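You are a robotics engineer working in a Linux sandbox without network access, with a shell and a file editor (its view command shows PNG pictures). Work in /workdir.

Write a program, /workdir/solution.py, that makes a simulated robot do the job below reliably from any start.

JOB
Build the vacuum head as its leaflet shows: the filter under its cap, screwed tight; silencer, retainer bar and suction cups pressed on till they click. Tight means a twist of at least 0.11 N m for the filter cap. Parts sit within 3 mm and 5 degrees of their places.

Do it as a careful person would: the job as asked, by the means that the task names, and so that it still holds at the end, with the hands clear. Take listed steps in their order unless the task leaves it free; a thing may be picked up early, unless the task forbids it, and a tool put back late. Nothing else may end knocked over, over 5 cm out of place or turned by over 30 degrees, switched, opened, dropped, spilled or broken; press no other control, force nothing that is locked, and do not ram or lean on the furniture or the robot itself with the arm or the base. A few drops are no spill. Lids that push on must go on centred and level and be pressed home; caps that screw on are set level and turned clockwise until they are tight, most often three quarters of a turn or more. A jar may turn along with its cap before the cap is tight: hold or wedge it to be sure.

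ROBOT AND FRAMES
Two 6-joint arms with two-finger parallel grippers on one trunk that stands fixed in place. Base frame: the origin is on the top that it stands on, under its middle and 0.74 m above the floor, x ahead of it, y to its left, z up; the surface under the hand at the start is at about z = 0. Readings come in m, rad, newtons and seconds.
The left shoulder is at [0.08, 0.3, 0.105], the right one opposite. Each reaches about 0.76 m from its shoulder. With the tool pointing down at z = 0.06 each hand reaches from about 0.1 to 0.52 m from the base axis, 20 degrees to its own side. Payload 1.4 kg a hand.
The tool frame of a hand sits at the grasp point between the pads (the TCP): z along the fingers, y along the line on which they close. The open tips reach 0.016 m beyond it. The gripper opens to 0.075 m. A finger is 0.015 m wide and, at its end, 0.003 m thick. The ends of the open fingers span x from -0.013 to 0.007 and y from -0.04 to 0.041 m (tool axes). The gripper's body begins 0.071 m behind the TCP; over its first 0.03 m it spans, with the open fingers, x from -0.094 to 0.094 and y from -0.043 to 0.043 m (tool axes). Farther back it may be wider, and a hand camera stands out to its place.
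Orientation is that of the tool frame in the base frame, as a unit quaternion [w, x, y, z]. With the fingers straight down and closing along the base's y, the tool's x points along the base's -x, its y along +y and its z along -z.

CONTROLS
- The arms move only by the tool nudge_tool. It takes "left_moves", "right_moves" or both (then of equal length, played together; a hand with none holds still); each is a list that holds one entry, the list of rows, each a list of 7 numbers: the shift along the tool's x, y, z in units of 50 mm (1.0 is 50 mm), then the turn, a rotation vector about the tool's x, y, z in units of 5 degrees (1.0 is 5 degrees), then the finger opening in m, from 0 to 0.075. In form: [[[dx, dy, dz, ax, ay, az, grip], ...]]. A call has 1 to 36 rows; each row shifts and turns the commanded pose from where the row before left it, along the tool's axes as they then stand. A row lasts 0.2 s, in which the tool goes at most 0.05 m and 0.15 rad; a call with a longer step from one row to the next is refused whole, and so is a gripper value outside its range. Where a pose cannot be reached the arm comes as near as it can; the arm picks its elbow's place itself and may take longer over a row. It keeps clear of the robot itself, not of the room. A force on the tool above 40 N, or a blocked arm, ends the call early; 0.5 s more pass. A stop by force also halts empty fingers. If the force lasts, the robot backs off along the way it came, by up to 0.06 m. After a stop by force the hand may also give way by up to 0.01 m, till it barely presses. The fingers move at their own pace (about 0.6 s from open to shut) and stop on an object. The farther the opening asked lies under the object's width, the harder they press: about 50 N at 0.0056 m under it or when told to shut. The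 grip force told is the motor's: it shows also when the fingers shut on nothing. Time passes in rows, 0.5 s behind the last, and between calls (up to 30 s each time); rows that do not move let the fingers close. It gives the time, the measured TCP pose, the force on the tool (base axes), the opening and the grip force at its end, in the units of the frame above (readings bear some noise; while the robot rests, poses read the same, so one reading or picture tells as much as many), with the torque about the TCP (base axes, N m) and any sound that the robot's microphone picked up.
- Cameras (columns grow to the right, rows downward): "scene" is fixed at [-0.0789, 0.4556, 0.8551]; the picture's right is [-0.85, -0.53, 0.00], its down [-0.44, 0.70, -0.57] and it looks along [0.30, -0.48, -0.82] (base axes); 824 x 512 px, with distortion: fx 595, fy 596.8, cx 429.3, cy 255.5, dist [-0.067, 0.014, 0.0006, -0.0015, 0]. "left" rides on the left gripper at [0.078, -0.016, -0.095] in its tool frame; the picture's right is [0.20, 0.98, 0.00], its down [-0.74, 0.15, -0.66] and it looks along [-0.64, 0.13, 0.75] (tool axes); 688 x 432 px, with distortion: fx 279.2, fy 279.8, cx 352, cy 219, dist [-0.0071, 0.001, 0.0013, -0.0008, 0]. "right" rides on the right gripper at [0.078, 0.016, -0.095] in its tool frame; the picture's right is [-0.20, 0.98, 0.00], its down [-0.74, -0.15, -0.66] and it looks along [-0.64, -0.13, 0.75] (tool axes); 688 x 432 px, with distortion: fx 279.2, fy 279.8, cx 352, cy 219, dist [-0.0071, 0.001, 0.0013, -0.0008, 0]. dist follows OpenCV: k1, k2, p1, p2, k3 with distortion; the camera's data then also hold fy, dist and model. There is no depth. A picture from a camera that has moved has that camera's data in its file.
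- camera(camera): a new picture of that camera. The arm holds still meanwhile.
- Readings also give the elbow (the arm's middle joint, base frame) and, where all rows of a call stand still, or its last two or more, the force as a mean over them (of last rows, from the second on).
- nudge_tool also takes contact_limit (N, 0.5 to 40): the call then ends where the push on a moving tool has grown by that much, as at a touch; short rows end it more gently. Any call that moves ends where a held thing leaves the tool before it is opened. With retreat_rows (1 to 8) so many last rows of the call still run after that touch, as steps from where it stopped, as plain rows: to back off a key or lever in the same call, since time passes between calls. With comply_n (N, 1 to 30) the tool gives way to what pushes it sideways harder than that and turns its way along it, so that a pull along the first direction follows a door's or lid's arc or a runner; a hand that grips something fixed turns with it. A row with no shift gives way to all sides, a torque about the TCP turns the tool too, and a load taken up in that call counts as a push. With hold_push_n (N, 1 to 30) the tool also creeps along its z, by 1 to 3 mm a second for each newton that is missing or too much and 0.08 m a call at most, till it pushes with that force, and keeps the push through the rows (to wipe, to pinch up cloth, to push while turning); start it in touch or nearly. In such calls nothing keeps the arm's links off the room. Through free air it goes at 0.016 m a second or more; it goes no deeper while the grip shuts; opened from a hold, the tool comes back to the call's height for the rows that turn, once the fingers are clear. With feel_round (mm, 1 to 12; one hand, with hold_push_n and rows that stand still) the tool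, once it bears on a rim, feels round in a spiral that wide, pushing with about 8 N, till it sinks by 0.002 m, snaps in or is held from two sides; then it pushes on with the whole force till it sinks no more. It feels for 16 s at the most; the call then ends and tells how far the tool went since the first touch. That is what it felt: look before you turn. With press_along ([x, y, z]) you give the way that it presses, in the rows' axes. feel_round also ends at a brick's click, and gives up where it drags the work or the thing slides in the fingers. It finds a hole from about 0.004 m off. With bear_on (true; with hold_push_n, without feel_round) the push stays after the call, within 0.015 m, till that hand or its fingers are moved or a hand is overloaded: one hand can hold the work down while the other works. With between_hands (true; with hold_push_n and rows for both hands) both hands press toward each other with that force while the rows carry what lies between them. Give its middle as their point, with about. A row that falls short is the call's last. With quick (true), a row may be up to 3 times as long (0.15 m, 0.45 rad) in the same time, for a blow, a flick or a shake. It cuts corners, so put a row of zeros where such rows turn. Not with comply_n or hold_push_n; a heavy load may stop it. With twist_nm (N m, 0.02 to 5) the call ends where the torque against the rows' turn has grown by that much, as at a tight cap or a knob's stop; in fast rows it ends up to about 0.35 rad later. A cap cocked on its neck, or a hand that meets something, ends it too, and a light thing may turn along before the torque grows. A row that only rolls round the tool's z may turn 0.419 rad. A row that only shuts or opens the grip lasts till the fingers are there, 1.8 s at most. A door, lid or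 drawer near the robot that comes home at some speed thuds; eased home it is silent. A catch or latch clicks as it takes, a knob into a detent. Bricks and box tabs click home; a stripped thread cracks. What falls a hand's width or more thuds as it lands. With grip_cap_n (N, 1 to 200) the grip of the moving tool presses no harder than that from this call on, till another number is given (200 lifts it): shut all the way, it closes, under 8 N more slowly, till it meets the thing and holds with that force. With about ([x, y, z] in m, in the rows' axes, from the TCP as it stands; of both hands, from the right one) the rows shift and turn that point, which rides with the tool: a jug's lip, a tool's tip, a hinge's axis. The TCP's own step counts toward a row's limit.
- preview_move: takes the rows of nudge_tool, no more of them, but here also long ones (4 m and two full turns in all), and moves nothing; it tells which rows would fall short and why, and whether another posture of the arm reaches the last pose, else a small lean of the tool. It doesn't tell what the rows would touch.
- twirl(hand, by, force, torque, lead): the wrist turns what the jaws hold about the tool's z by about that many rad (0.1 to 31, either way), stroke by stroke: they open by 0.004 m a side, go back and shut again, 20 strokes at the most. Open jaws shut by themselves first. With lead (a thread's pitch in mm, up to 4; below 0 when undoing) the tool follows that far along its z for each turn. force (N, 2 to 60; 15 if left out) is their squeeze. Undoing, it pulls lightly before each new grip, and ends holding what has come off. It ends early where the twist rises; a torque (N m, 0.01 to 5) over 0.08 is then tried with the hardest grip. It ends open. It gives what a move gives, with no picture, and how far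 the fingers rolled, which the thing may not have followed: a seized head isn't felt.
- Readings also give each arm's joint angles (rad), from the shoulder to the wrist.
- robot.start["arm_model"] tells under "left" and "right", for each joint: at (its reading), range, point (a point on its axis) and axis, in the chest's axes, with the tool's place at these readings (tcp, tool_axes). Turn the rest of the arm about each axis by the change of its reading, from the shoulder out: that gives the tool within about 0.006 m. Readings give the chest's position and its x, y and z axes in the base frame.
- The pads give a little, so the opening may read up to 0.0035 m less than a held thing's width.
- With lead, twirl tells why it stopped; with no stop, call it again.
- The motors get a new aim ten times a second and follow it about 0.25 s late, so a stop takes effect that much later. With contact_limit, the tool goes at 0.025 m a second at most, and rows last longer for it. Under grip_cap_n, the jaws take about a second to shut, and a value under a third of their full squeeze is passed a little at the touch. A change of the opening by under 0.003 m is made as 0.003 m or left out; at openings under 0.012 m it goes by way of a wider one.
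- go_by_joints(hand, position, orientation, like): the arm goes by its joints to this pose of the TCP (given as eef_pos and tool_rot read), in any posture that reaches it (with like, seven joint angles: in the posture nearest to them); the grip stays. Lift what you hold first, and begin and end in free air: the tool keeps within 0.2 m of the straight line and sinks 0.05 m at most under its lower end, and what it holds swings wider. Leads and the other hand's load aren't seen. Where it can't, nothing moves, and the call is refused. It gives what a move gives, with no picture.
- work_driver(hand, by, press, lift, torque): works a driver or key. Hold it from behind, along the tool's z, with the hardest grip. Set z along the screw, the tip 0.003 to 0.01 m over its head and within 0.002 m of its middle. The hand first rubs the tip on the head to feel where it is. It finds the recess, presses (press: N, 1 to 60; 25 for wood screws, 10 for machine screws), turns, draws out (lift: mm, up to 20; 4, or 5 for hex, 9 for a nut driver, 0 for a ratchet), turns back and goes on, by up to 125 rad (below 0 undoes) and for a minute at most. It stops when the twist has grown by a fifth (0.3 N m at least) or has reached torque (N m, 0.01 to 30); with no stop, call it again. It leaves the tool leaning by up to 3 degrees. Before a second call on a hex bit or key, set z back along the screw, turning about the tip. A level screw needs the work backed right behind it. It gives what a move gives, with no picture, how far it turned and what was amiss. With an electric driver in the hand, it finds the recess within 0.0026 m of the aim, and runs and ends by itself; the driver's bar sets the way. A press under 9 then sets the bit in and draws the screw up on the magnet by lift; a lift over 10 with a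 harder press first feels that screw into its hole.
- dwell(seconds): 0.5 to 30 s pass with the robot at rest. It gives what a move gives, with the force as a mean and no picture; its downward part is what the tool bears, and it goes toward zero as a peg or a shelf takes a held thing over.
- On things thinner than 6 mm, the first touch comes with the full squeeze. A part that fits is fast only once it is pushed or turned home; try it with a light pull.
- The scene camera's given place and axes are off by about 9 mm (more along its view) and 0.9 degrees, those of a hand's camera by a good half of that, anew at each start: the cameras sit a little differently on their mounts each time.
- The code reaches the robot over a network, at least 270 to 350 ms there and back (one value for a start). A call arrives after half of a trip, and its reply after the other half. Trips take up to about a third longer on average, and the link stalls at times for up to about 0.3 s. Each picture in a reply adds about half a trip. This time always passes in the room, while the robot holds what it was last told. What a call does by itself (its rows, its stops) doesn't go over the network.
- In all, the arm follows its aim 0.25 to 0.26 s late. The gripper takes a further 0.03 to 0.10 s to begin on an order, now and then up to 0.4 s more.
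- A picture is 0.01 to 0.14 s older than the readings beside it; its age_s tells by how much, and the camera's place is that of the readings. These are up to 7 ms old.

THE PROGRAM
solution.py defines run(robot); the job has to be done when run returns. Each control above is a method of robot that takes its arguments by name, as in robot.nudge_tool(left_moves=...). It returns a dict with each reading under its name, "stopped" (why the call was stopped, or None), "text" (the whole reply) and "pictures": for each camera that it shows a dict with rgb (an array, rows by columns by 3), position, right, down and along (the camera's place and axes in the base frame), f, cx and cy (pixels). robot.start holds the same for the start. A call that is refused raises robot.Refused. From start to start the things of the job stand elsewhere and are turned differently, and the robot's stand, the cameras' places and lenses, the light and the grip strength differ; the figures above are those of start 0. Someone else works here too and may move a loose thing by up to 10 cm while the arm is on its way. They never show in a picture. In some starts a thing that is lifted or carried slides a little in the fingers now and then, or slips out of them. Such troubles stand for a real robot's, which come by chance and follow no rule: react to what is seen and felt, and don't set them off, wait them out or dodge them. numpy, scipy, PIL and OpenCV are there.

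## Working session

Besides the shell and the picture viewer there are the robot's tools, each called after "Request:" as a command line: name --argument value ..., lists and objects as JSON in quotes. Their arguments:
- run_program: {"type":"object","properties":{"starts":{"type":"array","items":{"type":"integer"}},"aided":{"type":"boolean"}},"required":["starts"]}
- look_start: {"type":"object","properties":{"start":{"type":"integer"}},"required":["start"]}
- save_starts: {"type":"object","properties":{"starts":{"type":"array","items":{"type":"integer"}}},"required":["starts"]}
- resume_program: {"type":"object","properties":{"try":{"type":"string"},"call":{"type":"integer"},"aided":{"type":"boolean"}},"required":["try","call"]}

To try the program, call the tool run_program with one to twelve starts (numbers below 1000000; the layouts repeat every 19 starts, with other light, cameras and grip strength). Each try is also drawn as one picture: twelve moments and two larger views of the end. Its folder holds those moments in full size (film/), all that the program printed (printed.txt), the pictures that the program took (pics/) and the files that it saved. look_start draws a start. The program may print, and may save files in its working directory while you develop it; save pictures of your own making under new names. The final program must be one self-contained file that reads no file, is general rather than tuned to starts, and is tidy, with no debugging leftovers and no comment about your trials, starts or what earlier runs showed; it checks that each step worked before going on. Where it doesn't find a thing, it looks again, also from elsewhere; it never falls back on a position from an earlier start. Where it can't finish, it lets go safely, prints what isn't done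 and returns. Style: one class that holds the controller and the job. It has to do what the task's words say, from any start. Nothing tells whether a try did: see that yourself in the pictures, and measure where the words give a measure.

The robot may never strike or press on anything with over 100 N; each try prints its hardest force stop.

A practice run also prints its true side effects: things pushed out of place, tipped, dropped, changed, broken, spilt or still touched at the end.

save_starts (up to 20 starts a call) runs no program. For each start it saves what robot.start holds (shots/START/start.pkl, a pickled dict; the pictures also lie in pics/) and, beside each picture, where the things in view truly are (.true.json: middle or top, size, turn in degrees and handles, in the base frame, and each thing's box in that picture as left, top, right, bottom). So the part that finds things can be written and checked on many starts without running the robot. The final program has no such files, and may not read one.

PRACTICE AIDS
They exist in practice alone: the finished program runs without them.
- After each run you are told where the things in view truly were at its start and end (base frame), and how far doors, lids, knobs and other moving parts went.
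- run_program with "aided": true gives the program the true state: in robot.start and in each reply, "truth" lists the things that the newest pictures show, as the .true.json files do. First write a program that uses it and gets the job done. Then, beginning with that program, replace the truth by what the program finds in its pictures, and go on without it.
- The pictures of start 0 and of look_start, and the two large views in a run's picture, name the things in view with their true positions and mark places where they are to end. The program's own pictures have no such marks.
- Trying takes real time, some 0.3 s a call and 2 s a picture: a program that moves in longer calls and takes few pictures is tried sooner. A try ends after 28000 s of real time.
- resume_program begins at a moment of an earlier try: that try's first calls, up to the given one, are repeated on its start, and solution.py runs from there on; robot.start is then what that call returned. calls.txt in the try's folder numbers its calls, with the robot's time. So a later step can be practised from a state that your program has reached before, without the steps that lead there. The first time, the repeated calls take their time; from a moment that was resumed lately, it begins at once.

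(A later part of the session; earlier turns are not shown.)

```bash
cd /workdir; ls; wc -l src/*; cat tr.py; cat build.py
```

```text
__pycache__
ba.py
build.py
dev.py
ed.py
exp.py
harness.py
kin.py
lg.sh
mont.py
pics
runs
shots
solution.py
src
start0
survey.txt
sv.py
t1.py
t10.py
t11.py
t12.py
t13.py
t14.py
t15.py
t16.py
t17.py
t18.py
t19.py
t2.py
t20.py
t21.py
t22.py
t23.py
t24.py
t25.py
t26.py
t27.py
t28.py
t3.py
t30.py
t31.py
t32.py
t33.py
t34.py
t35.py
t36.py
t37.py
t38.py
t39.py
t4.py
t40.py
t41.py
t42.py
t43.py
t5.py
t6.py
t7.py
t8.py
t9.py
tmp
tr.py
v.py
vh.py
vis0.py
   203 src/a_geom.py
   219 src/b_vision.py
   105 src/c_hand.py
    85 src/d_body.py
   133 src/e_parts.py
   201 src/f_find.py
   379 src/m_ctrl.py
    66 src/n_survey.py
    61 src/o_map.py
   115 src/p_plan.py
    79 src/q_align.py
   134 src/r_carry.py
   191 src/s_job.py
  1971 total
"""dev tracing subclass"""
from exp import *
import functools, time
def fmt(x):
    if isinstance(x,Record): return getattr(getattr(x,'kind',x),'name','R')
    if isinstance(x,np.ndarray): return 'T%s'%(x[:3,3]*1000).round().astype(int) if x.shape==(4,4) else 'A%s'%(x.shape,)
    if isinstance(x,float): return '%.4f'%x
    if isinstance(x,tuple): return '('+','.join(fmt(y) for y in x)+')'
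    if isinstance(x,list): return 'L%d'%len(x)
    return str(x)[:60]
class Traced(Dev):
    depth=0
    def log(s,*a): say('  '*s.depth+' '.join(str(x) for x in a))
    def take_reply(s,r):
        h=[l for l in r['text'].splitlines() if l.startswith('heard') or 'reach' in l or 'leant' in l]
        if h or r['stopped']: s.log('#%d'%s.robot.calls,'!!',h,r['stopped'])
        return super().take_reply(r)
    def true_rel(s,part):
        T=s.robot.truth
        if not T: return ''
        bt=[t for t in T if t['name']=='vacuum head body']
        if not bt: return ''
        B=inverse(shift(*bt[0]['centre'][:2])@turn('z',bt[0]['yaw']*DEG)); me=apply(inverse(s.body),middle_of(part.kind,s.part_pose(part)))
        c=[(apply(B,t['centre']),t) for t in T if t['name']==NAME[part.kind.name]]
        if not c: return ''
        p,t=min(c,key=lambda c:np.linalg.norm(c[0]-me)); return 'true %s tilt %s'%((p*1000).round(1),t['tilt'])
    def fit_held(s,part,views,wobble):
        old=part.pose; ok=super().fit_held(part,views,wobble); m=lambda P:middle_of(part.kind,P)
        if not ok or wobble>0.0005 or np.abs(m(part.pose)-m(old)).max()>0.001: s.log('held',len(views),[getattr(v,'anchored','-') for v in views],'d',((m(part.pose)-m(old))*1000).round(1),'ang %.1f'%np.degrees(angle_between(old[:3,2],part.pose[:3,2])),LAST[-1],'at',(m(inverse(s.body)@views[0].tool@part.pose)*1000).round(1),s.true_rel(part))
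        return ok
    def line_up(s,part,goal,depth,hands):
        c=s.robot.calls; s.lining=True; P=super().line_up(part,goal,depth,hands); s.lining=False
        s.log('lined',(s.robot.calls-c)//(1+len(hands)),[v.anchored for v in s.shots[-len(hands):]],LAST[-1],'miss',((P-goal)[:3,3]*1000).round(1),'at',(middle_of(part.kind,inverse(s.body)@P)*1000).round(1),s.true_rel(part)); return P
    def seat_offset(s,part,step):
        o=super().seat_offset(part,step); s.log('seat offset',fmt(o),'q',LAST[-int(np.ceil(step.entry/0.005)):],s.true_rel(part)); return o
    def close_on(s,hand,part,grasp,width):
        e=inverse(s.tool(hand))@s.felt_tool(hand); ok=super().close_on(hand,part,grasp,width)
        s.log('close',hand,ok,'w %.1f of %.1f'%(s.opening(hand)*1000,width*1000),'N',s.reading[hand+'_gripper_force'],'err',(e[:3,3]*1000).round(1),'tilt %.0f'%np.degrees(angle_between(grasp[:3,2],-UP)),'h %.0f'%(grasp[2,3]*1000),LAST[-1]); return ok
    def send(s,hand,targets,**k):
        r=super().send(hand,targets,**k)
        if s.verbose: s.log('#%d'%s.robot.calls,'lag',((s.felt_tool(hand)-s.tool(hand))[:3,3]*1000).round(1),'z %.1f'%(s.felt_tool(hand)[2,3]*1000),'F',s.force(hand).round(1),'Tz',s.reading[hand+'_ft_torque'][2],'w',s.opening(hand))
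        return r
    verbose=0
    def carry_out(s,step):
        k=[x is step for x in STEPS].index(True)
        if k<s.first: return True
        s.depth=0; s.dump('s%d'%k); s.log('=== step',k,step.kind.name,'call',s.robot.calls); return super().carry_out(step)
    first=0
    def map_bench(s,views):
        super().map_bench(views); s.log('map',len(s.boards),len(s.cloth),*[p.kind.name[-3:] for p in s.parts if not p.mounted and not p.hand])
    def allowed(s,hand,poses):
        ok=super().allowed(hand,poses)
        if not ok: s.log('#%d'%s.robot.calls,'PREVIEW',fmt(poses[-1]),s.robot.log[-1][2]['text'][:150])
        return ok
    def travel(s,hand,goal,onward=()):
        ok=super().travel(hand,goal,onward)
        if not ok: s.log('#%d'%s.robot.calls,'no travel',hand,fmt(goal))
        return ok
    def check_hold(s,hand):
        if s.held[hand] and s.opening(hand)<0.004: s.log('#%d'%s.robot.calls,'LOST',hand)
        super().check_hold(hand)
LAST=['']
_fp=vh.fit_part
def _fit_part(*a,**k):
    f=_fp(*a,**k); LAST.append('q%.2f/%d'%(f.quality,f.count)); del LAST[:-30]; return f
vh.fit_part=_fit_part
def traced(name,verbose=0):
    def f(s,*a,**k):
        s.log('#%d t%.0f cpu%.0f'%(s.robot.calls,s.reading['time'],time.process_time()),name,*[fmt(x) for x in a]); s.depth+=1; s.verbose+=verbose
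        try:
            r=getattr(super(Traced,s),name)(*a,**k)
            if r is not None and r is not True: s.log('->',fmt(r))
            return r
        except RuntimeError as e: s.log('SETBACK',e); raise
        finally: s.depth-=1; s.verbose-=verbose
    setattr(Traced,name,f)
for n in ('mount_part','pick','hand_over','insert','regrip','set_down','watch','survey','find_body','make_room'): traced(n)
for n in ('lower','push','screw_on'): traced(n,1)
class Aided(Traced):
    def loose_parts(s,kind):
        return [p for p in s.parts if p.kind is kind and not p.mounted and not p.hand]
def session(robot,src,f,name='s',cls=Aided):
    robot=Log(robot); b=cls.load(robot,src)
    if not b.parts: b.from_truth(); b.leaflets=np.array([[-0.85,0,0.53,0.85*0.47]])
    for p in b.parts: p.misses=getattr(p,'misses',0)
    try: f(b)
    except Exception: say(traceback.format_exc())
    say('calls',robot.calls); b.dump(name); robot.save()

def full(robot,src=None,last=99):
    robot=Log(robot)
    try:
        if src:
            b=Traced.load(robot,src); b.first=int(src.split('/s')[-1]); b.depth=b.verbose=0
            for k,step in enumerate(STEPS[:last+1]):
                if not b.carry_out(step): break
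            else:
                if last>=len(STEPS)-1: [b.park(h) for h in SIDE]
        else: b=Traced(robot); b.build()
    except Exception: say(traceback.format_exc())
    say('END calls',robot.calls,'t',b.reading['time'],'cpu',time.process_time()); b.dump('end'); robot.save()
import glob
open('/workdir/vh.py','w').write(''.join(open(f).read() for f in sorted(glob.glob('/workdir/src/*.py'))).rstrip()+'\n')
```

```bash
cd /workdir; cat src/s_job.py
```

```text
    # ------------------------------------------------------------ seating

    def insert(self, part, step, tool):
        """Lowers a held part onto its mate till it rests there."""
        hand, watcher = part.hand, OTHER[part.hand]
        self.park(watcher)
        above, depth = shift(z=step.entry + 3 * HOVER) @ tool, step.entry + HOVER
        self.go(hand, above, [tool])
        self.set_grip(watcher, FULL_OPENING)
        hands = [hand] + [watcher] * self.watch(watcher, part, [above, tool, tool @ shift(z=-STAND_OFF)])
        for attempt in range(12):
            aside = step.play * np.sqrt(attempt) * np.array([np.cos(2.4 * attempt), np.sin(2.4 * attempt)])
            pose = self.line_up(part, shift(*aside, depth) @ self.body @ step.seat, depth, hands)
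            start = self.tool(hand)
            if self.lower(hand, pose[2, 3] - step.seat[2, 3] - step.rest) < step.caught:
                return
            self.slide(hand, start, 0.005)
            self.keep_step(hand)
        require(False, "it does not go into its place")

    def lower(self, hand, depth):
        """Lowers the hand in short stages till its load bears on something; gives what is left of the depth."""
        start, felt, unloaded = self.tool(hand), self.felt_tool(hand)[2, 3], self.force(hand)[2]
        for stage in np.arange(0.003, depth + 0.006, 0.003):
            self.slide(hand, shift(z=-stage) @ start, 0.002, rest=2)
            sunk = felt - self.felt_tool(hand)[2, 3]
            if stage - sunk > 0.003 or self.force(hand)[2] > unloaded + (5 if depth - sunk > 0.003 else 2.5):
                return depth - sunk
        return 0.0

    def push(self, part):
        """Pushes a held part straight down, harder and harder, till it snaps home; then eases off where it is."""
        hand = part.hand
        self.set_grip(hand, 0.0, 1.5 * part.kind.squeeze)
        start, felt = self.command[hand], self.felt_tool(hand)[2, 3]
        joints = arm_joints(hand, start)[0]
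        nudged = arm_frames(hand, joints + 1e-5 * np.eye(6))[-1]
        lever = (nudged @ part.pose - start @ part.pose)[:, 2, 3] / 1e-5
        for force in range(6, 50, 4):
            target = arm_frames(hand, joints - force * lever / JOINT_STIFFNESS)[-1]
            if self.is_fast(part) or self.force(hand)[2] > 30 or arm_joints(hand, target)[1] < -0.03:
                break
            if self.send(hand, np.array([*between(self.command[hand], target, 2), target, target])):
                break
        sunk = np.clip(felt - self.felt_tool(hand)[2, 3] - 0.0015, 0, 0.008)
        self.send(hand, between(self.command[hand], shift(z=-sunk) @ start, 8))

    def is_fast(self, part):
        """Whether a part has been heard to snap home, and not to pop off again."""
        return self.snaps > part.earlier_snaps

    def regrip(self, part):
        """Takes a fresh hold, from above, of a part that rests on its mate."""
        pose, grasps = self.part_pose(part), part.kind.grasps
        choices = [(hand, *self.grasp_scores(hand, part, pose, 0.0, RELEASE_ROOM)) for hand in SIDE]
        choices = [(hand, tools, scores - 3 * tools[..., 2, 2] + self.random.uniform(0, 0.3, scores.shape))
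                   for hand, tools, scores in choices]
        hand, tools, scores = max(choices, key=lambda choice: choice[2].max())
        require(np.isfinite(scores.max()), "no hand can take hold of it")
        best = np.unravel_index(scores.argmax(), scores.shape)
        tool, width = tools[best], grasps.widths[best[1]]
        self.park(OTHER[hand])
        self.set_grip(hand, width + RELEASE_ROOM)
        self.go(hand, tool @ shift(z=-STAND_OFF), [tool])
        error = shift(*(self.tool(hand) - self.anchored_view(hand).tool)[:3, 3])
        require(self.take(hand, part, error @ tool, inverse(pose) @ tool, width), "the fingers did not get hold of it")

    def let_go(self, part, step):
        """Leaves a held part on its seat."""
        self.back_off(part.hand, max(self.opening(part.hand), part.width) + RELEASE_ROOM)
        part.hand, part.mounted, part.step = None, True, step
        part.pose = shift(z=0.0 if self.is_fast(part) else step.rest) @ step.seat

    def screw_on(self, cap):
        """Turns the cap clockwise, stroke by stroke, till it resists; tells whether it did."""
        collar, width = self.body @ shift(*COLLAR, 0.098), 2 * CAP.radius + PICK_ROOM
        strokes = []
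        for hand, tilt in product(SIDE, range(-30, 31, 10)):
            tools = (collar @ turn("z", np.arange(720, 0, -5) * DEG) @ hand_pose((0, 0, 0), 0.0, tilt * DEG)
                     @ shift(0.001, 0, -0.003))
            stations = np.array([tools, tools @ shift(z=-STAND_OFF)])
            free = self.slack(hand, stations).min(0) > 0.02
            if free.any():
                free[free] = self.clearance(hand, tools[free], width, self.obstacles([cap])) > 0.006
            runs = np.flatnonzero(np.diff(np.r_[0, free, 0])).reshape(-1, 2)
            strokes += [(min(end - first, 36) - abs(tilt) / 5, hand, tools[first:end][:42]) for first, end in runs]
        require(strokes, "no hand can turn it")
        _, hand, stroke = max(strokes, key=lambda choice: choice[0])
        self.park(OTHER[hand])
        self.set_grip(hand, width)
        self.go(hand, stroke[0] @ shift(z=-STAND_OFF), stroke[::3])
        stroke = shift(*(self.tool(hand) - self.anchored_view(hand).tool)[:3, 3]) @ stroke
        self.slide(hand, stroke[0], 0.006)
        turned, resisted = 0.0, 0
        while resisted < 2 and turned < 5:
            self.set_grip(hand, 0.0, CAP.squeeze)
            if not CAP.radius < self.opening(hand) < 2 * CAP.radius + 0.004:
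                break
            stopped = self.follow(hand, stroke, 0.016, twist_nm=0.17)
            reached = np.linalg.norm(stroke - self.tool(hand), axis=(1, 2)).argmin()
            resisted = resisted + 1 if stopped else 0
            turned += reached / 72
            self.set_grip(hand, width)
            stroke = shift(z=-0.001 * reached / 72) @ stroke
            self.follow(hand, stroke[reached::-1], 0.022)
            self.keep_step(hand)
            self.slide(hand, stroke[0])
        self.back_off(hand, width)
        return resisted >= 2

    def seat_offset(self, part, step):
        """How far above its seat pictures show a part that stands straight there; None if they don't."""
        seat = self.body @ step.seat
        hands = [hand for hand in SIDE if np.linalg.norm(self.tool(hand)[:3, 3] - seat[:3, 3]) < 0.25
                 or self.watch(hand, part, [self.tool(OTHER[hand])])]
        require(hands, "no hand can look at it")
        views = [self.part_view(self.anchored_view(hand), part) for hand in hands]
        spread = [0.0007, 0.0007, 0.003, 0.02, 0.02, 0.01]
        fit = max((fit_part(views, part.kind, shift(z=rise) @ seat, seat, spread, 0.0002, (5, 4, 3, 2, 2))
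                   for rise in np.arange(0, step.entry, 0.005)), key=lambda fit: fit.quality)
        if fit.quality < 0.45 or angle_between(fit.pose[:3, 2], UP) > 6 * DEG:
            return None
        return fit.pose[2, 3] - seat[2, 3]

    def check_seat(self, part, step):
        """Gives how far above its seat a part stands; gives it up for lost if two looks don't show it there."""
        for look in range(2):
            offset = self.seat_offset(part, step)
            if offset is not None and offset < step.rest + 0.005:
                return offset
            for hand in SIDE if look == 0 else ():
                self.watch(hand, part, [self.tool(OTHER[hand])])
        self.snaps = part.earlier_snaps
        self.forget(part)
        require(False, "it is not in its place")

    # ------------------------------------------------------------ the job

    def mount_part(self, step):
        """Does what is still to do of a step."""
        part = next((part for part in self.parts if part.step is step), None)
        if not part:
            part, tool = self.fetch(step)
            part.earlier_snaps = self.snaps
            self.insert(part, step, tool)
            if step.snaps:
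                self.push(part)
            self.let_go(part, step)
        offset = self.check_seat(part, step)
        if step.snaps and (offset > 0.003 or not self.is_fast(part)):
            self.regrip(part)
            part.earlier_snaps += self.is_fast(part)
            self.push(part)
            self.let_go(part, step)
            self.check_seat(part, step)
            require(self.is_fast(part), "it has not clicked home")
        if step.kind is CAP:
            require(self.screw_on(part), "it is not tight")
            require(self.check_seat(part, step) < 0.003, "it has not screwed down")
        part.pose = step.seat

    def carry_out(self, step):
        """Tries a step again and again; tells whether it got done."""
        fumbles = 0
        for self.setbacks in range(ATTEMPTS):
            try:
                if fumbles >= 3:
                    self.set_down(self.in_hand)
                self.mount_part(step)
                return True
            except (RuntimeError, self.robot.Refused) as setback:
                print(f"{step.kind.name}: {setback}")
                fumbles = fumbles + 1 if self.in_hand else 0
        return False

    def build(self):
        """Builds the vacuum head, clears the hands and tells what is left undone."""
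        for hand in SIDE:
            self.slide(hand, hand_pose((0.34, 0.3 * SIDE[hand], 0.15), 0.0, 5 * DEG), 0.03)
        undone = list(dropwhile(self.carry_out, STEPS))
        with suppress(RuntimeError, self.robot.Refused):
            if self.in_hand:
                self.set_down(self.in_hand)
        for hand in SIDE:
            self.park(hand)
        print("Not done: " + ", ".join(step.kind.name for step in undone) if undone else "The vacuum head is built.")


def run(robot):
    VacuumHeadBuilder(robot).build()
```

```bash
cd /workdir; cat src/m_ctrl.py
```

```text
# ---------------------------------------------------------------- the controller and the job

SURVEY = [(0.33, 0.27, 0.15, 0, 3), (0.29, 0.40, 0.17, 50, 10), (0.26, 0.20, 0.17, 90, -10), (0.32, 0.0, 0.17, 70, -10),
          (0.26, 0.04, 0.17, 70, -10), (0.26, 0.08, 0.17, -90, 10), (0.32, 0.16, 0.17, -130, -10),
          (0.29, 0.28, 0.17, -130, -10), (0.29, 0.36, 0.14, -50, -10), (0.35, 0.44, 0.17, -90, -10),
          (0.23, 0.44, 0.17, -90, -10)]  # x, y, z, heading, pitch
SURVEY_BEHIND = [(0.2, 0.52, 0.15, 165, -10), (0.14, 0.54, 0.17, -170, -5), (0.09, 0.56, 0.15, 170, -10),
                 (0.3, 0.54, 0.15, 70, 0), (0.24, 0.13, 0.15, -160, -10), (0.22, 0.04, 0.17, 180, 0)]
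SEARCH_SHIFTS = [(0, 0, 0), (0, 0, 0.02), (0, 0, TOP), (-0.14, 0.12, 0), (-0.14, -0.12, 0)]  # table, shirts, body, edges
CIRCLING = [(15, 0, -90, 0.08), (35, 25, -45, 0.09), (55, 0, 0, 0.1), (35, -25, 45, 0.09), (15, 0, 90, 0.08),
            (20, 0, 0, 0.07), (45, 30, 0, 0.1), (45, -30, 0, 0.1)]  # pitch, swing, roll, distance

JOINT_SWEEP = np.array([2.5, 2.5, 2.5, 1.5, 1.2, 1])  # how much each joint moves the hand about
STAND_OFF = 0.04
PICK_ROOM, RELEASE_ROOM = 0.012, 0.007
HOVER = 0.004
NEAREST_LEAFLETS = np.array([[-0.85, 0.0, 0.53, 0.357]])  # the hands stay short of this till they have seen them
ATTEMPTS = 14


def shortfall(text):
    """By how many metres a reply says that the arm falls short of a row."""
    return max(map(float, re.findall(r"short by ([\d.]+) m", text)), default=0.0)


class VacuumHeadBuilder:
    """Drives both arms, keeps a model of the bench up to date and builds the vacuum head."""

    def __init__(self, robot):
        self.robot = robot
        self.reading = robot.start
        self.random = np.random.default_rng(0)
        self.command = {hand: self.read_pose(hand) for hand in SIDE}
        self.grip = dict.fromkeys(SIDE, FULL_OPENING)
        self.squeeze = dict.fromkeys(SIDE)
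        self.held = dict.fromkeys(SIDE)
        self.mount = dict(MOUNT)
        self.errors = {hand: np.zeros(len(ARM_ERROR_SPREAD)) for hand in SIDE}
        self.snaps = self.setbacks = 0
        self.outdated = True
        self.views, self.sightings, self.body_places = [], [], []
        self.leaflets = NEAREST_LEAFLETS
        self.barred = {hand: [] for hand in SIDE}
        self.boards, self.cloth, self.parts, self.blanks = [], [], [], []

    # ------------------------------------------------------------ state of the arms

    def read_pose(self, hand):
        pose = shift(*self.reading[hand + "_eef_pos"])
        pose[:3, :3] = Rotation.from_quat(np.roll(self.reading[hand + "_tool_rot"], -1)).as_matrix()
        return pose

    def opening(self, hand):
        return self.reading[hand + "_gripper_width"]

    def force(self, hand):
        return np.array(self.reading.get(hand + "_mean force", self.reading[hand + "_ft_force"]), float)

    def corrected(self, hand, pose):
        """The true pose of the tool for a pose as the arm reads it."""
        return true_tool(hand, arm_joints(hand, pose)[0], self.errors[hand])

    def as_read(self, hand, pose):
        """The pose that the arm reads when the tool truly has this one."""
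        read = pose
        for _ in range(4):
            read = read @ inverse(self.corrected(hand, read)) @ pose
        return read

    def tool(self, hand):
        """Where the tool was last sent."""
        return self.corrected(hand, self.command[hand])

    def felt_tool(self, hand):
        """Where the tool has got to by the readings."""
        return self.corrected(hand, self.read_pose(hand))

    def slack(self, hand, poses):
        """How far the joints stay inside their ranges at true poses; less than nothing near barred poses."""
        near = poses @ inverse(self.corrected(hand, poses)) @ poses
        slack = np.minimum(arm_joints(hand, near)[1], arm_joints(hand, poses)[1] + 0.15)
        for pose in self.barred[hand]:
            slack = np.where(np.linalg.norm((poses - pose) * [1, 1, 1, 25], axis=(-2, -1)) < 0.8, -1.0, slack)
        return slack

    @property
    def body(self):
        return self.body_places[-1]

    @property
    def in_hand(self):
        return self.held["left"] or self.held["right"]

    # ------------------------------------------------------------ keeping clear

    def part_pose(self, part):
        if part.hand:
            return self.tool(part.hand) @ part.pose
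        return self.body @ part.pose if part.mounted else part.pose

    def obstacles(self, without=(), give=0.0):
        """The things on the bench, as solids and balls; cloth may be pushed aside by give."""
        solids = [np.array([[0.0, 0.0, 1.0, 0.0]]), self.leaflets, *[solid + [0, 0, 0, give] for solid in self.cloth]]
        balls = [FIXTURES]
        if self.body_places:
            solids += [placed(self.body, solid) for solid in BODY_SOLIDS]
        for board in self.boards:
            solids += [placed(board.pose, solid) for solid in board.kind.solids]
            balls.append(move_balls(board.pose, board.kind.balls))
        balls += [move_balls(self.part_pose(part), part.kind.balls) for part in self.parts
                  if not part.hand and not any(part is other for other in without)]
        return Record(solids=solids, balls=np.vstack(balls))

    def clearance(self, hand, poses, opening, bench, load=None, other=None):
        """For a stack of tool poses, the least gap from the hand and its load to the bench and the other arm."""
        shape = hand_shape(hand, round(opening / MM))
        rounded = shape.camera if load is None else np.vstack([shape.camera, load])
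        gaps = []
        for chunk in np.array_split(poses, len(poses) // 100 + 1):
            edges, balls = move_balls(chunk, shape.edges), move_balls(chunk, rounded)
            links = link_balls(hand, arm_joints(hand, chunk)[0])
            found = [solid_gap(np.concatenate([edges, balls, links], 1), bench.solids), ball_gap(balls, bench.balls),
                     solid_gap(move_balls(inverse(chunk), bench.balls), shape.solids)]
            if other is not None:
                found += [ball_gap(np.concatenate([balls, links], 1), other) - 0.012,
                          solid_gap(move_balls(inverse(chunk), other), shape.solids) - 0.012]
            gaps.append(np.min(found, 0))
        return np.concatenate(gaps)

    def load_balls(self, hand):
        part = self.held[hand]
        return None if part is None else move_balls(part.pose, part.kind.balls)

    def other_balls(self, hand, tools=None):
        """Balls round the other arm and its load, where it is or with its tool at each of these poses."""
        other, balls = OTHER[hand], []
        shape, load = hand_shape(other, round(self.opening(other) / MM)), self.load_balls(other)
        carried = np.vstack([shape.edges, shape.camera] + ([] if load is None else [load]))
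        for tool in [self.tool(other)] if tools is None else tools:
            balls += [move_balls(tool, carried), link_balls(other, arm_joints(other, tool)[0])]
        return np.vstack(balls)

    def routes(self, hand, goal):
        """Yields free ways to the goal by up to two stops, as stacks of tool poses, the short and low ones first."""
        bench, load, other = self.obstacles(), self.load_balls(hand), self.other_balls(hand)
        ends = np.array([self.tool(hand), goal])
        stops, end_slack = arm_joints(hand, ends)[0], self.slack(hand, ends)
        end_gaps = self.clearance(hand, ends, self.opening(hand), bench, load, other)

        def free(joints):
            poses = arm_frames(hand, joints)[-1]
            away = np.abs(joints[:, None] - stops[:2]).max(2)
            needed = np.minimum((end_gaps - 0.002 + 0.06 * away).min(1), 0.018)
            return ((self.clearance(hand, poses, self.opening(hand), bench, load, other) >= needed)
                    & (self.slack(hand, poses) > np.minimum(end_slack[0] + away[:, 0], 0) - 0.015))

        @lru_cache(None)
        def leg(first, second):
            count = int(np.abs((stops[second] - stops[first]) * JOINT_SWEEP).max() / 0.06) + 2
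            joints = np.linspace(stops[first], stops[second], count)[1:]
            return joints if free(joints[::-4]).all() and free(joints).all() else None

        if end_gaps[1] < -0.008 or end_slack[1] < -0.015:
            return
        if leg(0, 1) is not None:
            yield arm_frames(hand, leg(0, 1))[-1]
        detours = self.detours(hand, *stops)
        stops = np.vstack([stops, detours[free(detours)]])
        heights = arm_frames(hand, stops)[-1][2:, 2, 3] * (4 if load is None else 25)
        lengths = np.linalg.norm((stops[:, None] - stops) * JOINT_SWEEP, axis=2)
        costs = lengths[0, 2:, None] + lengths[2:, 2:] + lengths[2:, 1] + np.maximum(heights[:, None], heights)
        pairs = (pair for pair in (np.c_[np.unravel_index(costs.argsort(None), costs.shape)] + 2).tolist()
                 if leg(0, pair[0]) is not None and leg(pair[1], 1) is not None)
        for rank, (first, second) in enumerate(pairs):
            if np.sqrt(rank).is_integer() and leg(first, second) is not None:
                yield arm_frames(hand, np.vstack([leg(0, first), leg(first, second), leg(second, 1)]))[-1]

    def detours(self, hand, start, end, count=300):
        """Random postures above and round the straight way between two postures, most of them near its ends."""
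        share, size = self.random.uniform([-0.7, 0.1], [1.7, 1], (count, 2)).T
        east, north, up, back = size * self.random.uniform([-0.08, -0.08, 0, 0], [0.08, 0.08, 0.16, 0.06], (count, 4)).T
        poses = arm_frames(hand, start + np.outer(np.clip(share, 0, 1), end - start))[-1]
        joints = arm_joints(hand, shift(east, north, up) @ poses @ shift(z=-back))[0]
        return np.clip(joints + self.random.normal(0, 0.2 * size, (6, count)).T, JOINT_LOW + 0.08, JOINT_HIGH - 0.08)

    def allowed(self, hand, poses):
        """Asks the robot whether the arm can follow true poses; bars a pose at which it would meet its body."""
        poses = poses[np.linspace(len(poses) - 1, 0, min(len(poses), 36)).astype(int)[::-1]]
        text = self.robot.preview_move(**self.moves(hand, self.as_read(hand, poses), self.grip[hand]))["text"]
        clash = re.search(r"row (\d+): the arm would meet the robot's body", text)
        if clash:
            self.barred[hand].append(poses[int(clash[1]) - 1])
        return "would meet" not in text and shortfall(text) < 0.004

    # ------------------------------------------------------------ moving

    def take_reply(self, reply):
        self.reading = reply
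        sounds = " ".join(re.findall(r"^heard.*", reply["text"], re.MULTILINE))
        self.snaps += ("snap" in sounds or "click" in sounds) - ("pop" in sounds)
        return reply

    def moves(self, hand, targets, opening):
        """The rows that lead through poses as the arm reads them."""
        poses = np.concatenate([[self.command[hand]], targets])
        steps = to_step(inverse(poses[:-1]) @ poses[1:]) / np.repeat([0.05, 5 * DEG], 3)
        return {hand + "_moves": [np.c_[steps, np.full(len(steps), opening)].tolist()]}

    def send(self, hand, targets, **options):
        """Moves through poses as the arm reads them, one row each; tells whether it was stopped on the way."""
        for first in range(0, len(targets), 36):
            chunk = targets[first:first + 36]
            reply = self.take_reply(self.robot.nudge_tool(**self.moves(hand, chunk, self.grip[hand]), **options))
            stopped = bool(reply["stopped"]) or shortfall(reply["text"]) > 0.004
            self.command[hand] = self.read_pose(hand) if stopped else chunk[-1]
            if stopped:
                return True
        return False

    def follow(self, hand, poses, stride=0.04, rest=1, ending=(), **options):
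        """Moves along true poses in rows of at most stride metres, then rests for some rows."""
        targets, last = [], self.command[hand]
        fine = []
        for target in self.as_read(hand, np.asarray(poses)):
            fine += list(between(fine[-1] if fine else last, target, 1 + int(4 * row_size(
                fine[-1] if fine else last, target, stride))))
        for here, following in zip(fine, fine[1:]):
            if row_size(last, following, stride) > 1:
                targets.append(here)
                last = here
        targets += [fine[-1], *ending]
        return self.send(hand, np.array(targets + targets[-1:] * rest), **options)

    def slide(self, hand, goal, stride=0.012, **options):
        """Moves straight to a true pose."""
        return self.follow(hand, between(self.tool(hand), goal, 4), stride, **options)

    def travel(self, hand, goal, onward=()):
        """Moves to a true pose round whatever is in the way, if the arm can then go onward; tells whether it did."""
        ways = (way for way in islice(self.routes(hand, goal), 3) if self.allowed(hand, np.array([*way, *onward])))
        way = next(ways, None)
        if way is None or self.follow(hand, way, ending=self.swing_in(hand, goal)):
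            return False
        self.keep_step(hand)
        return True

    def keep_step(self, hand):
        """Draws the record of the command toward the reading of a free hand, as the robot's aim drifts under load."""
        self.command[hand] = between(self.command[hand], self.read_pose(hand), 2)[0]

    def swing_in(self, hand, goal):
        """The rows that end a move with the first joint turning one way, which takes up its play."""
        pivot = shift(SHOULDER[0], SHOULDER[1] * SIDE[hand])
        return list(pivot @ turn("z", np.array([-0.012, -0.012, -0.006, 0])) @ inverse(pivot) @ self.as_read(hand, goal))

    def set_grip(self, hand, opening, squeeze=None):
        options = {} if squeeze in (None, self.squeeze[hand]) else {"grip_cap_n": squeeze}
        self.squeeze[hand] = squeeze or self.squeeze[hand]
        self.grip[hand] = min(opening, FULL_OPENING)
        self.send(hand, np.array([self.command[hand]] * 2), **options)

    # ------------------------------------------------------------ looking and calibrating

    def photograph(self, hand):
        view = make_view(self.robot.camera(camera=hand)["pictures"][hand])
        view.hand, view.opening = hand, self.opening(hand)
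        view.joints = arm_joints(hand, view.pose @ inverse(MOUNT[hand]))[0]
        view.other = self.command[OTHER[hand]], self.opening(OTHER[hand])
        view.fix = np.eye(4)
        self.locate(view)
        return view

    def locate(self, view):
        """Brings a view's camera pose and the hands that block it in line with the calibration."""
        view.tool = true_tool(view.hand, view.joints, self.errors[view.hand]) @ view.fix
        view.pose = view.tool @ self.mount[view.hand]
        other = OTHER[view.hand]
        other_tool = self.corrected(other, view.other[0])
        view.hands = [placed(view.tool, solid) - [0, 0, 0, 0.001]
                      for solid in hand_shape(view.hand, round(view.opening / MM)).solids[:5]]
        view.hands += [placed(other_tool, solid) - [0, 0, 0, 0.002]
                       for solid in hand_shape(other, round(view.other[1] / MM)).solids]
        view.blockers = view.hands

    def screens(self, without=None):
        """The things on the bench that may hide something, apart from the body and one part."""
        return ([placed(self.part_pose(part), solid) for part in self.parts if part is not without
                 for solid in part.kind.solids]
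                + [placed(board.pose, solid) + [0, 0, 0, 0.002] for board in self.boards for solid in board.kind.solids]
                + [solid + [0, 0, 0, 0.002] for solid in self.cloth])

    def part_view(self, view, part=None):
        """The view with all that may hide a part among its blockers."""
        body = [placed(self.body, solid) + [0, 0, 0, 0.0005] for solid in BODY_SOLIDS[1:]]
        return changed(view, blockers=view.hands + self.screens(part) + body)

    def body_view(self, view):
        """The view with all that may hide the body among its blockers."""
        return changed(view, blockers=view.hands + self.screens())

    def fit_mount(self, hand, views):
        """Finds how the camera sits on the hand from the outline of the fingers."""
        fixed = [changed(view, pose=MOUNT[hand], blockers=[]) for view in views]
        outline, guess = finger_outline(views[0].opening), np.eye(4)
        starts = [guess] + [slide_onto_edges(view, outline, guess, 30) for view in fixed[:3]]
        fits = [fit_outline(fixed, outline, guess, [0.006] * 3 + [0.005] * 3, (16, 10, 6, 4, 3, 2, 2), start)
                for start in starts]
        self.mount[hand] = inverse(max(fits, key=lambda fit: fit.quality).pose) @ MOUNT[hand]

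    def track_body(self, view):
        """Fits the body in a view, starting from where it is thought to be."""
        view = self.body_view(view)
        settled = sum(sighting.hand == view.hand for sighting in self.sightings) >= 4
        if settled:
            fit = fit_outline([view], body_outline, self.body, [0.004] * 3 + [0.015] * 3, (4, 3, 2, 2))
            if fit.quality > 0.65:
                return fit
        start = slide_onto_edges(view, body_outline, self.body, 12 if settled else 36)
        return fit_outline([view], body_outline, self.body, [0.012] * 3 + [0.05] * 3, (9, 6, 4, 3, 2, 2), start)

    def search_body(self, view):
        """Seeks the body anywhere in a view."""
        fits = [fit_outline([view], body_outline, shift(z=z) @ guess, [0.012] * 3 + [0.06] * 3, (12, 9, 6, 4, 3, 2))
                for guess in body_guesses(view) for z in (0, -0.012, 0.012)]
        return max(fits, key=lambda fit: fit.quality * (fit.count > 150), default=NO_FIT)

    def note_sighting(self, view, fit):
        """Keeps a good fit of the body as a measurement for the calibration."""
        if fit.quality < 0.65 or fit.count < 90:
            return False
        relative = inverse(view.pose) @ fit.pose
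        lever = inverse(fit.pose) @ view.tool[:, 3]
        carry = np.eye(6)
        carry[:3, 3:] = -np.cross(lever[:3], np.eye(3))
        covariance = (np.linalg.inv(fit.information + np.eye(6))
                      + carry @ np.diag(np.repeat([0.0004, 0.002], 3) ** 2) @ carry.T)
        self.sightings.append(Record(hand=view.hand, joints=view.joints, relative=relative,
                                     place=len(self.body_places) - 1,
                                     whiten=np.linalg.cholesky(np.linalg.inv(covariance)).T))
        return True

    def calibrate(self):
        """Solves for the errors of both arms and the place of the body from all sightings."""
        size = len(ARM_ERROR_SPREAD)
        groups = [(k, hand, [s for s in self.sightings if s.hand == hand]) for k, hand in enumerate(SIDE)]
        groups = [(k, hand, np.array([s.joints for s in seen]), inverse(np.array([s.relative for s in seen])),
                   np.array([s.whiten for s in seen]), [s.place for s in seen]) for k, hand, seen in groups if seen]

        def bodies(x):
            east, north, yaw = x[2 * size:].reshape(-1, 3).T * 0.01
            return np.array(self.body_places) @ shift(east, north) @ turn("z", yaw)

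        def misfits(x):
            found = []
            for k, hand, joints, measured, whiten, places in groups:
                cameras = true_tool(hand, joints, x[k * size:(k + 1) * size] * ARM_ERROR_SPREAD) @ self.mount[hand]
                found.append(np.einsum("nij,nj->ni", whiten, to_step(measured @ inverse(cameras) @ bodies(x)[places])))
            return np.vstack(found)

        x = np.r_[np.concatenate([self.errors[hand] / ARM_ERROR_SPREAD for hand in SIDE]),
                  np.zeros(3 * len(self.body_places))]
        prior = np.r_[np.ones(2 * size), np.full(3 * len(self.body_places), 1e-4)]
        for _ in range(2):
            misfit = misfits(x)
            slopes = np.stack([(misfits(x + 1e-4 * step) - misfit) / 1e-4 for step in np.eye(len(x))], -1)
            weights = np.ones(len(misfit))
            for _ in range(4):
                weighted = slopes * weights[:, None, None]
                step = -np.linalg.solve(np.einsum("nij,nik->jk", weighted, slopes) + np.diag(prior),
                                        np.einsum("nij,ni->j", weighted, misfit) + prior * x)
                weights = 1 / (1 + ((misfit + slopes @ step) ** 2).sum(1) / 25)
            x = x + step
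        self.body_places = list(bodies(x))
        for k, hand in enumerate(SIDE):
            self.errors[hand] = x[k * size:(k + 1) * size] * ARM_ERROR_SPREAD
        for view in self.views:
            self.locate(view)
```

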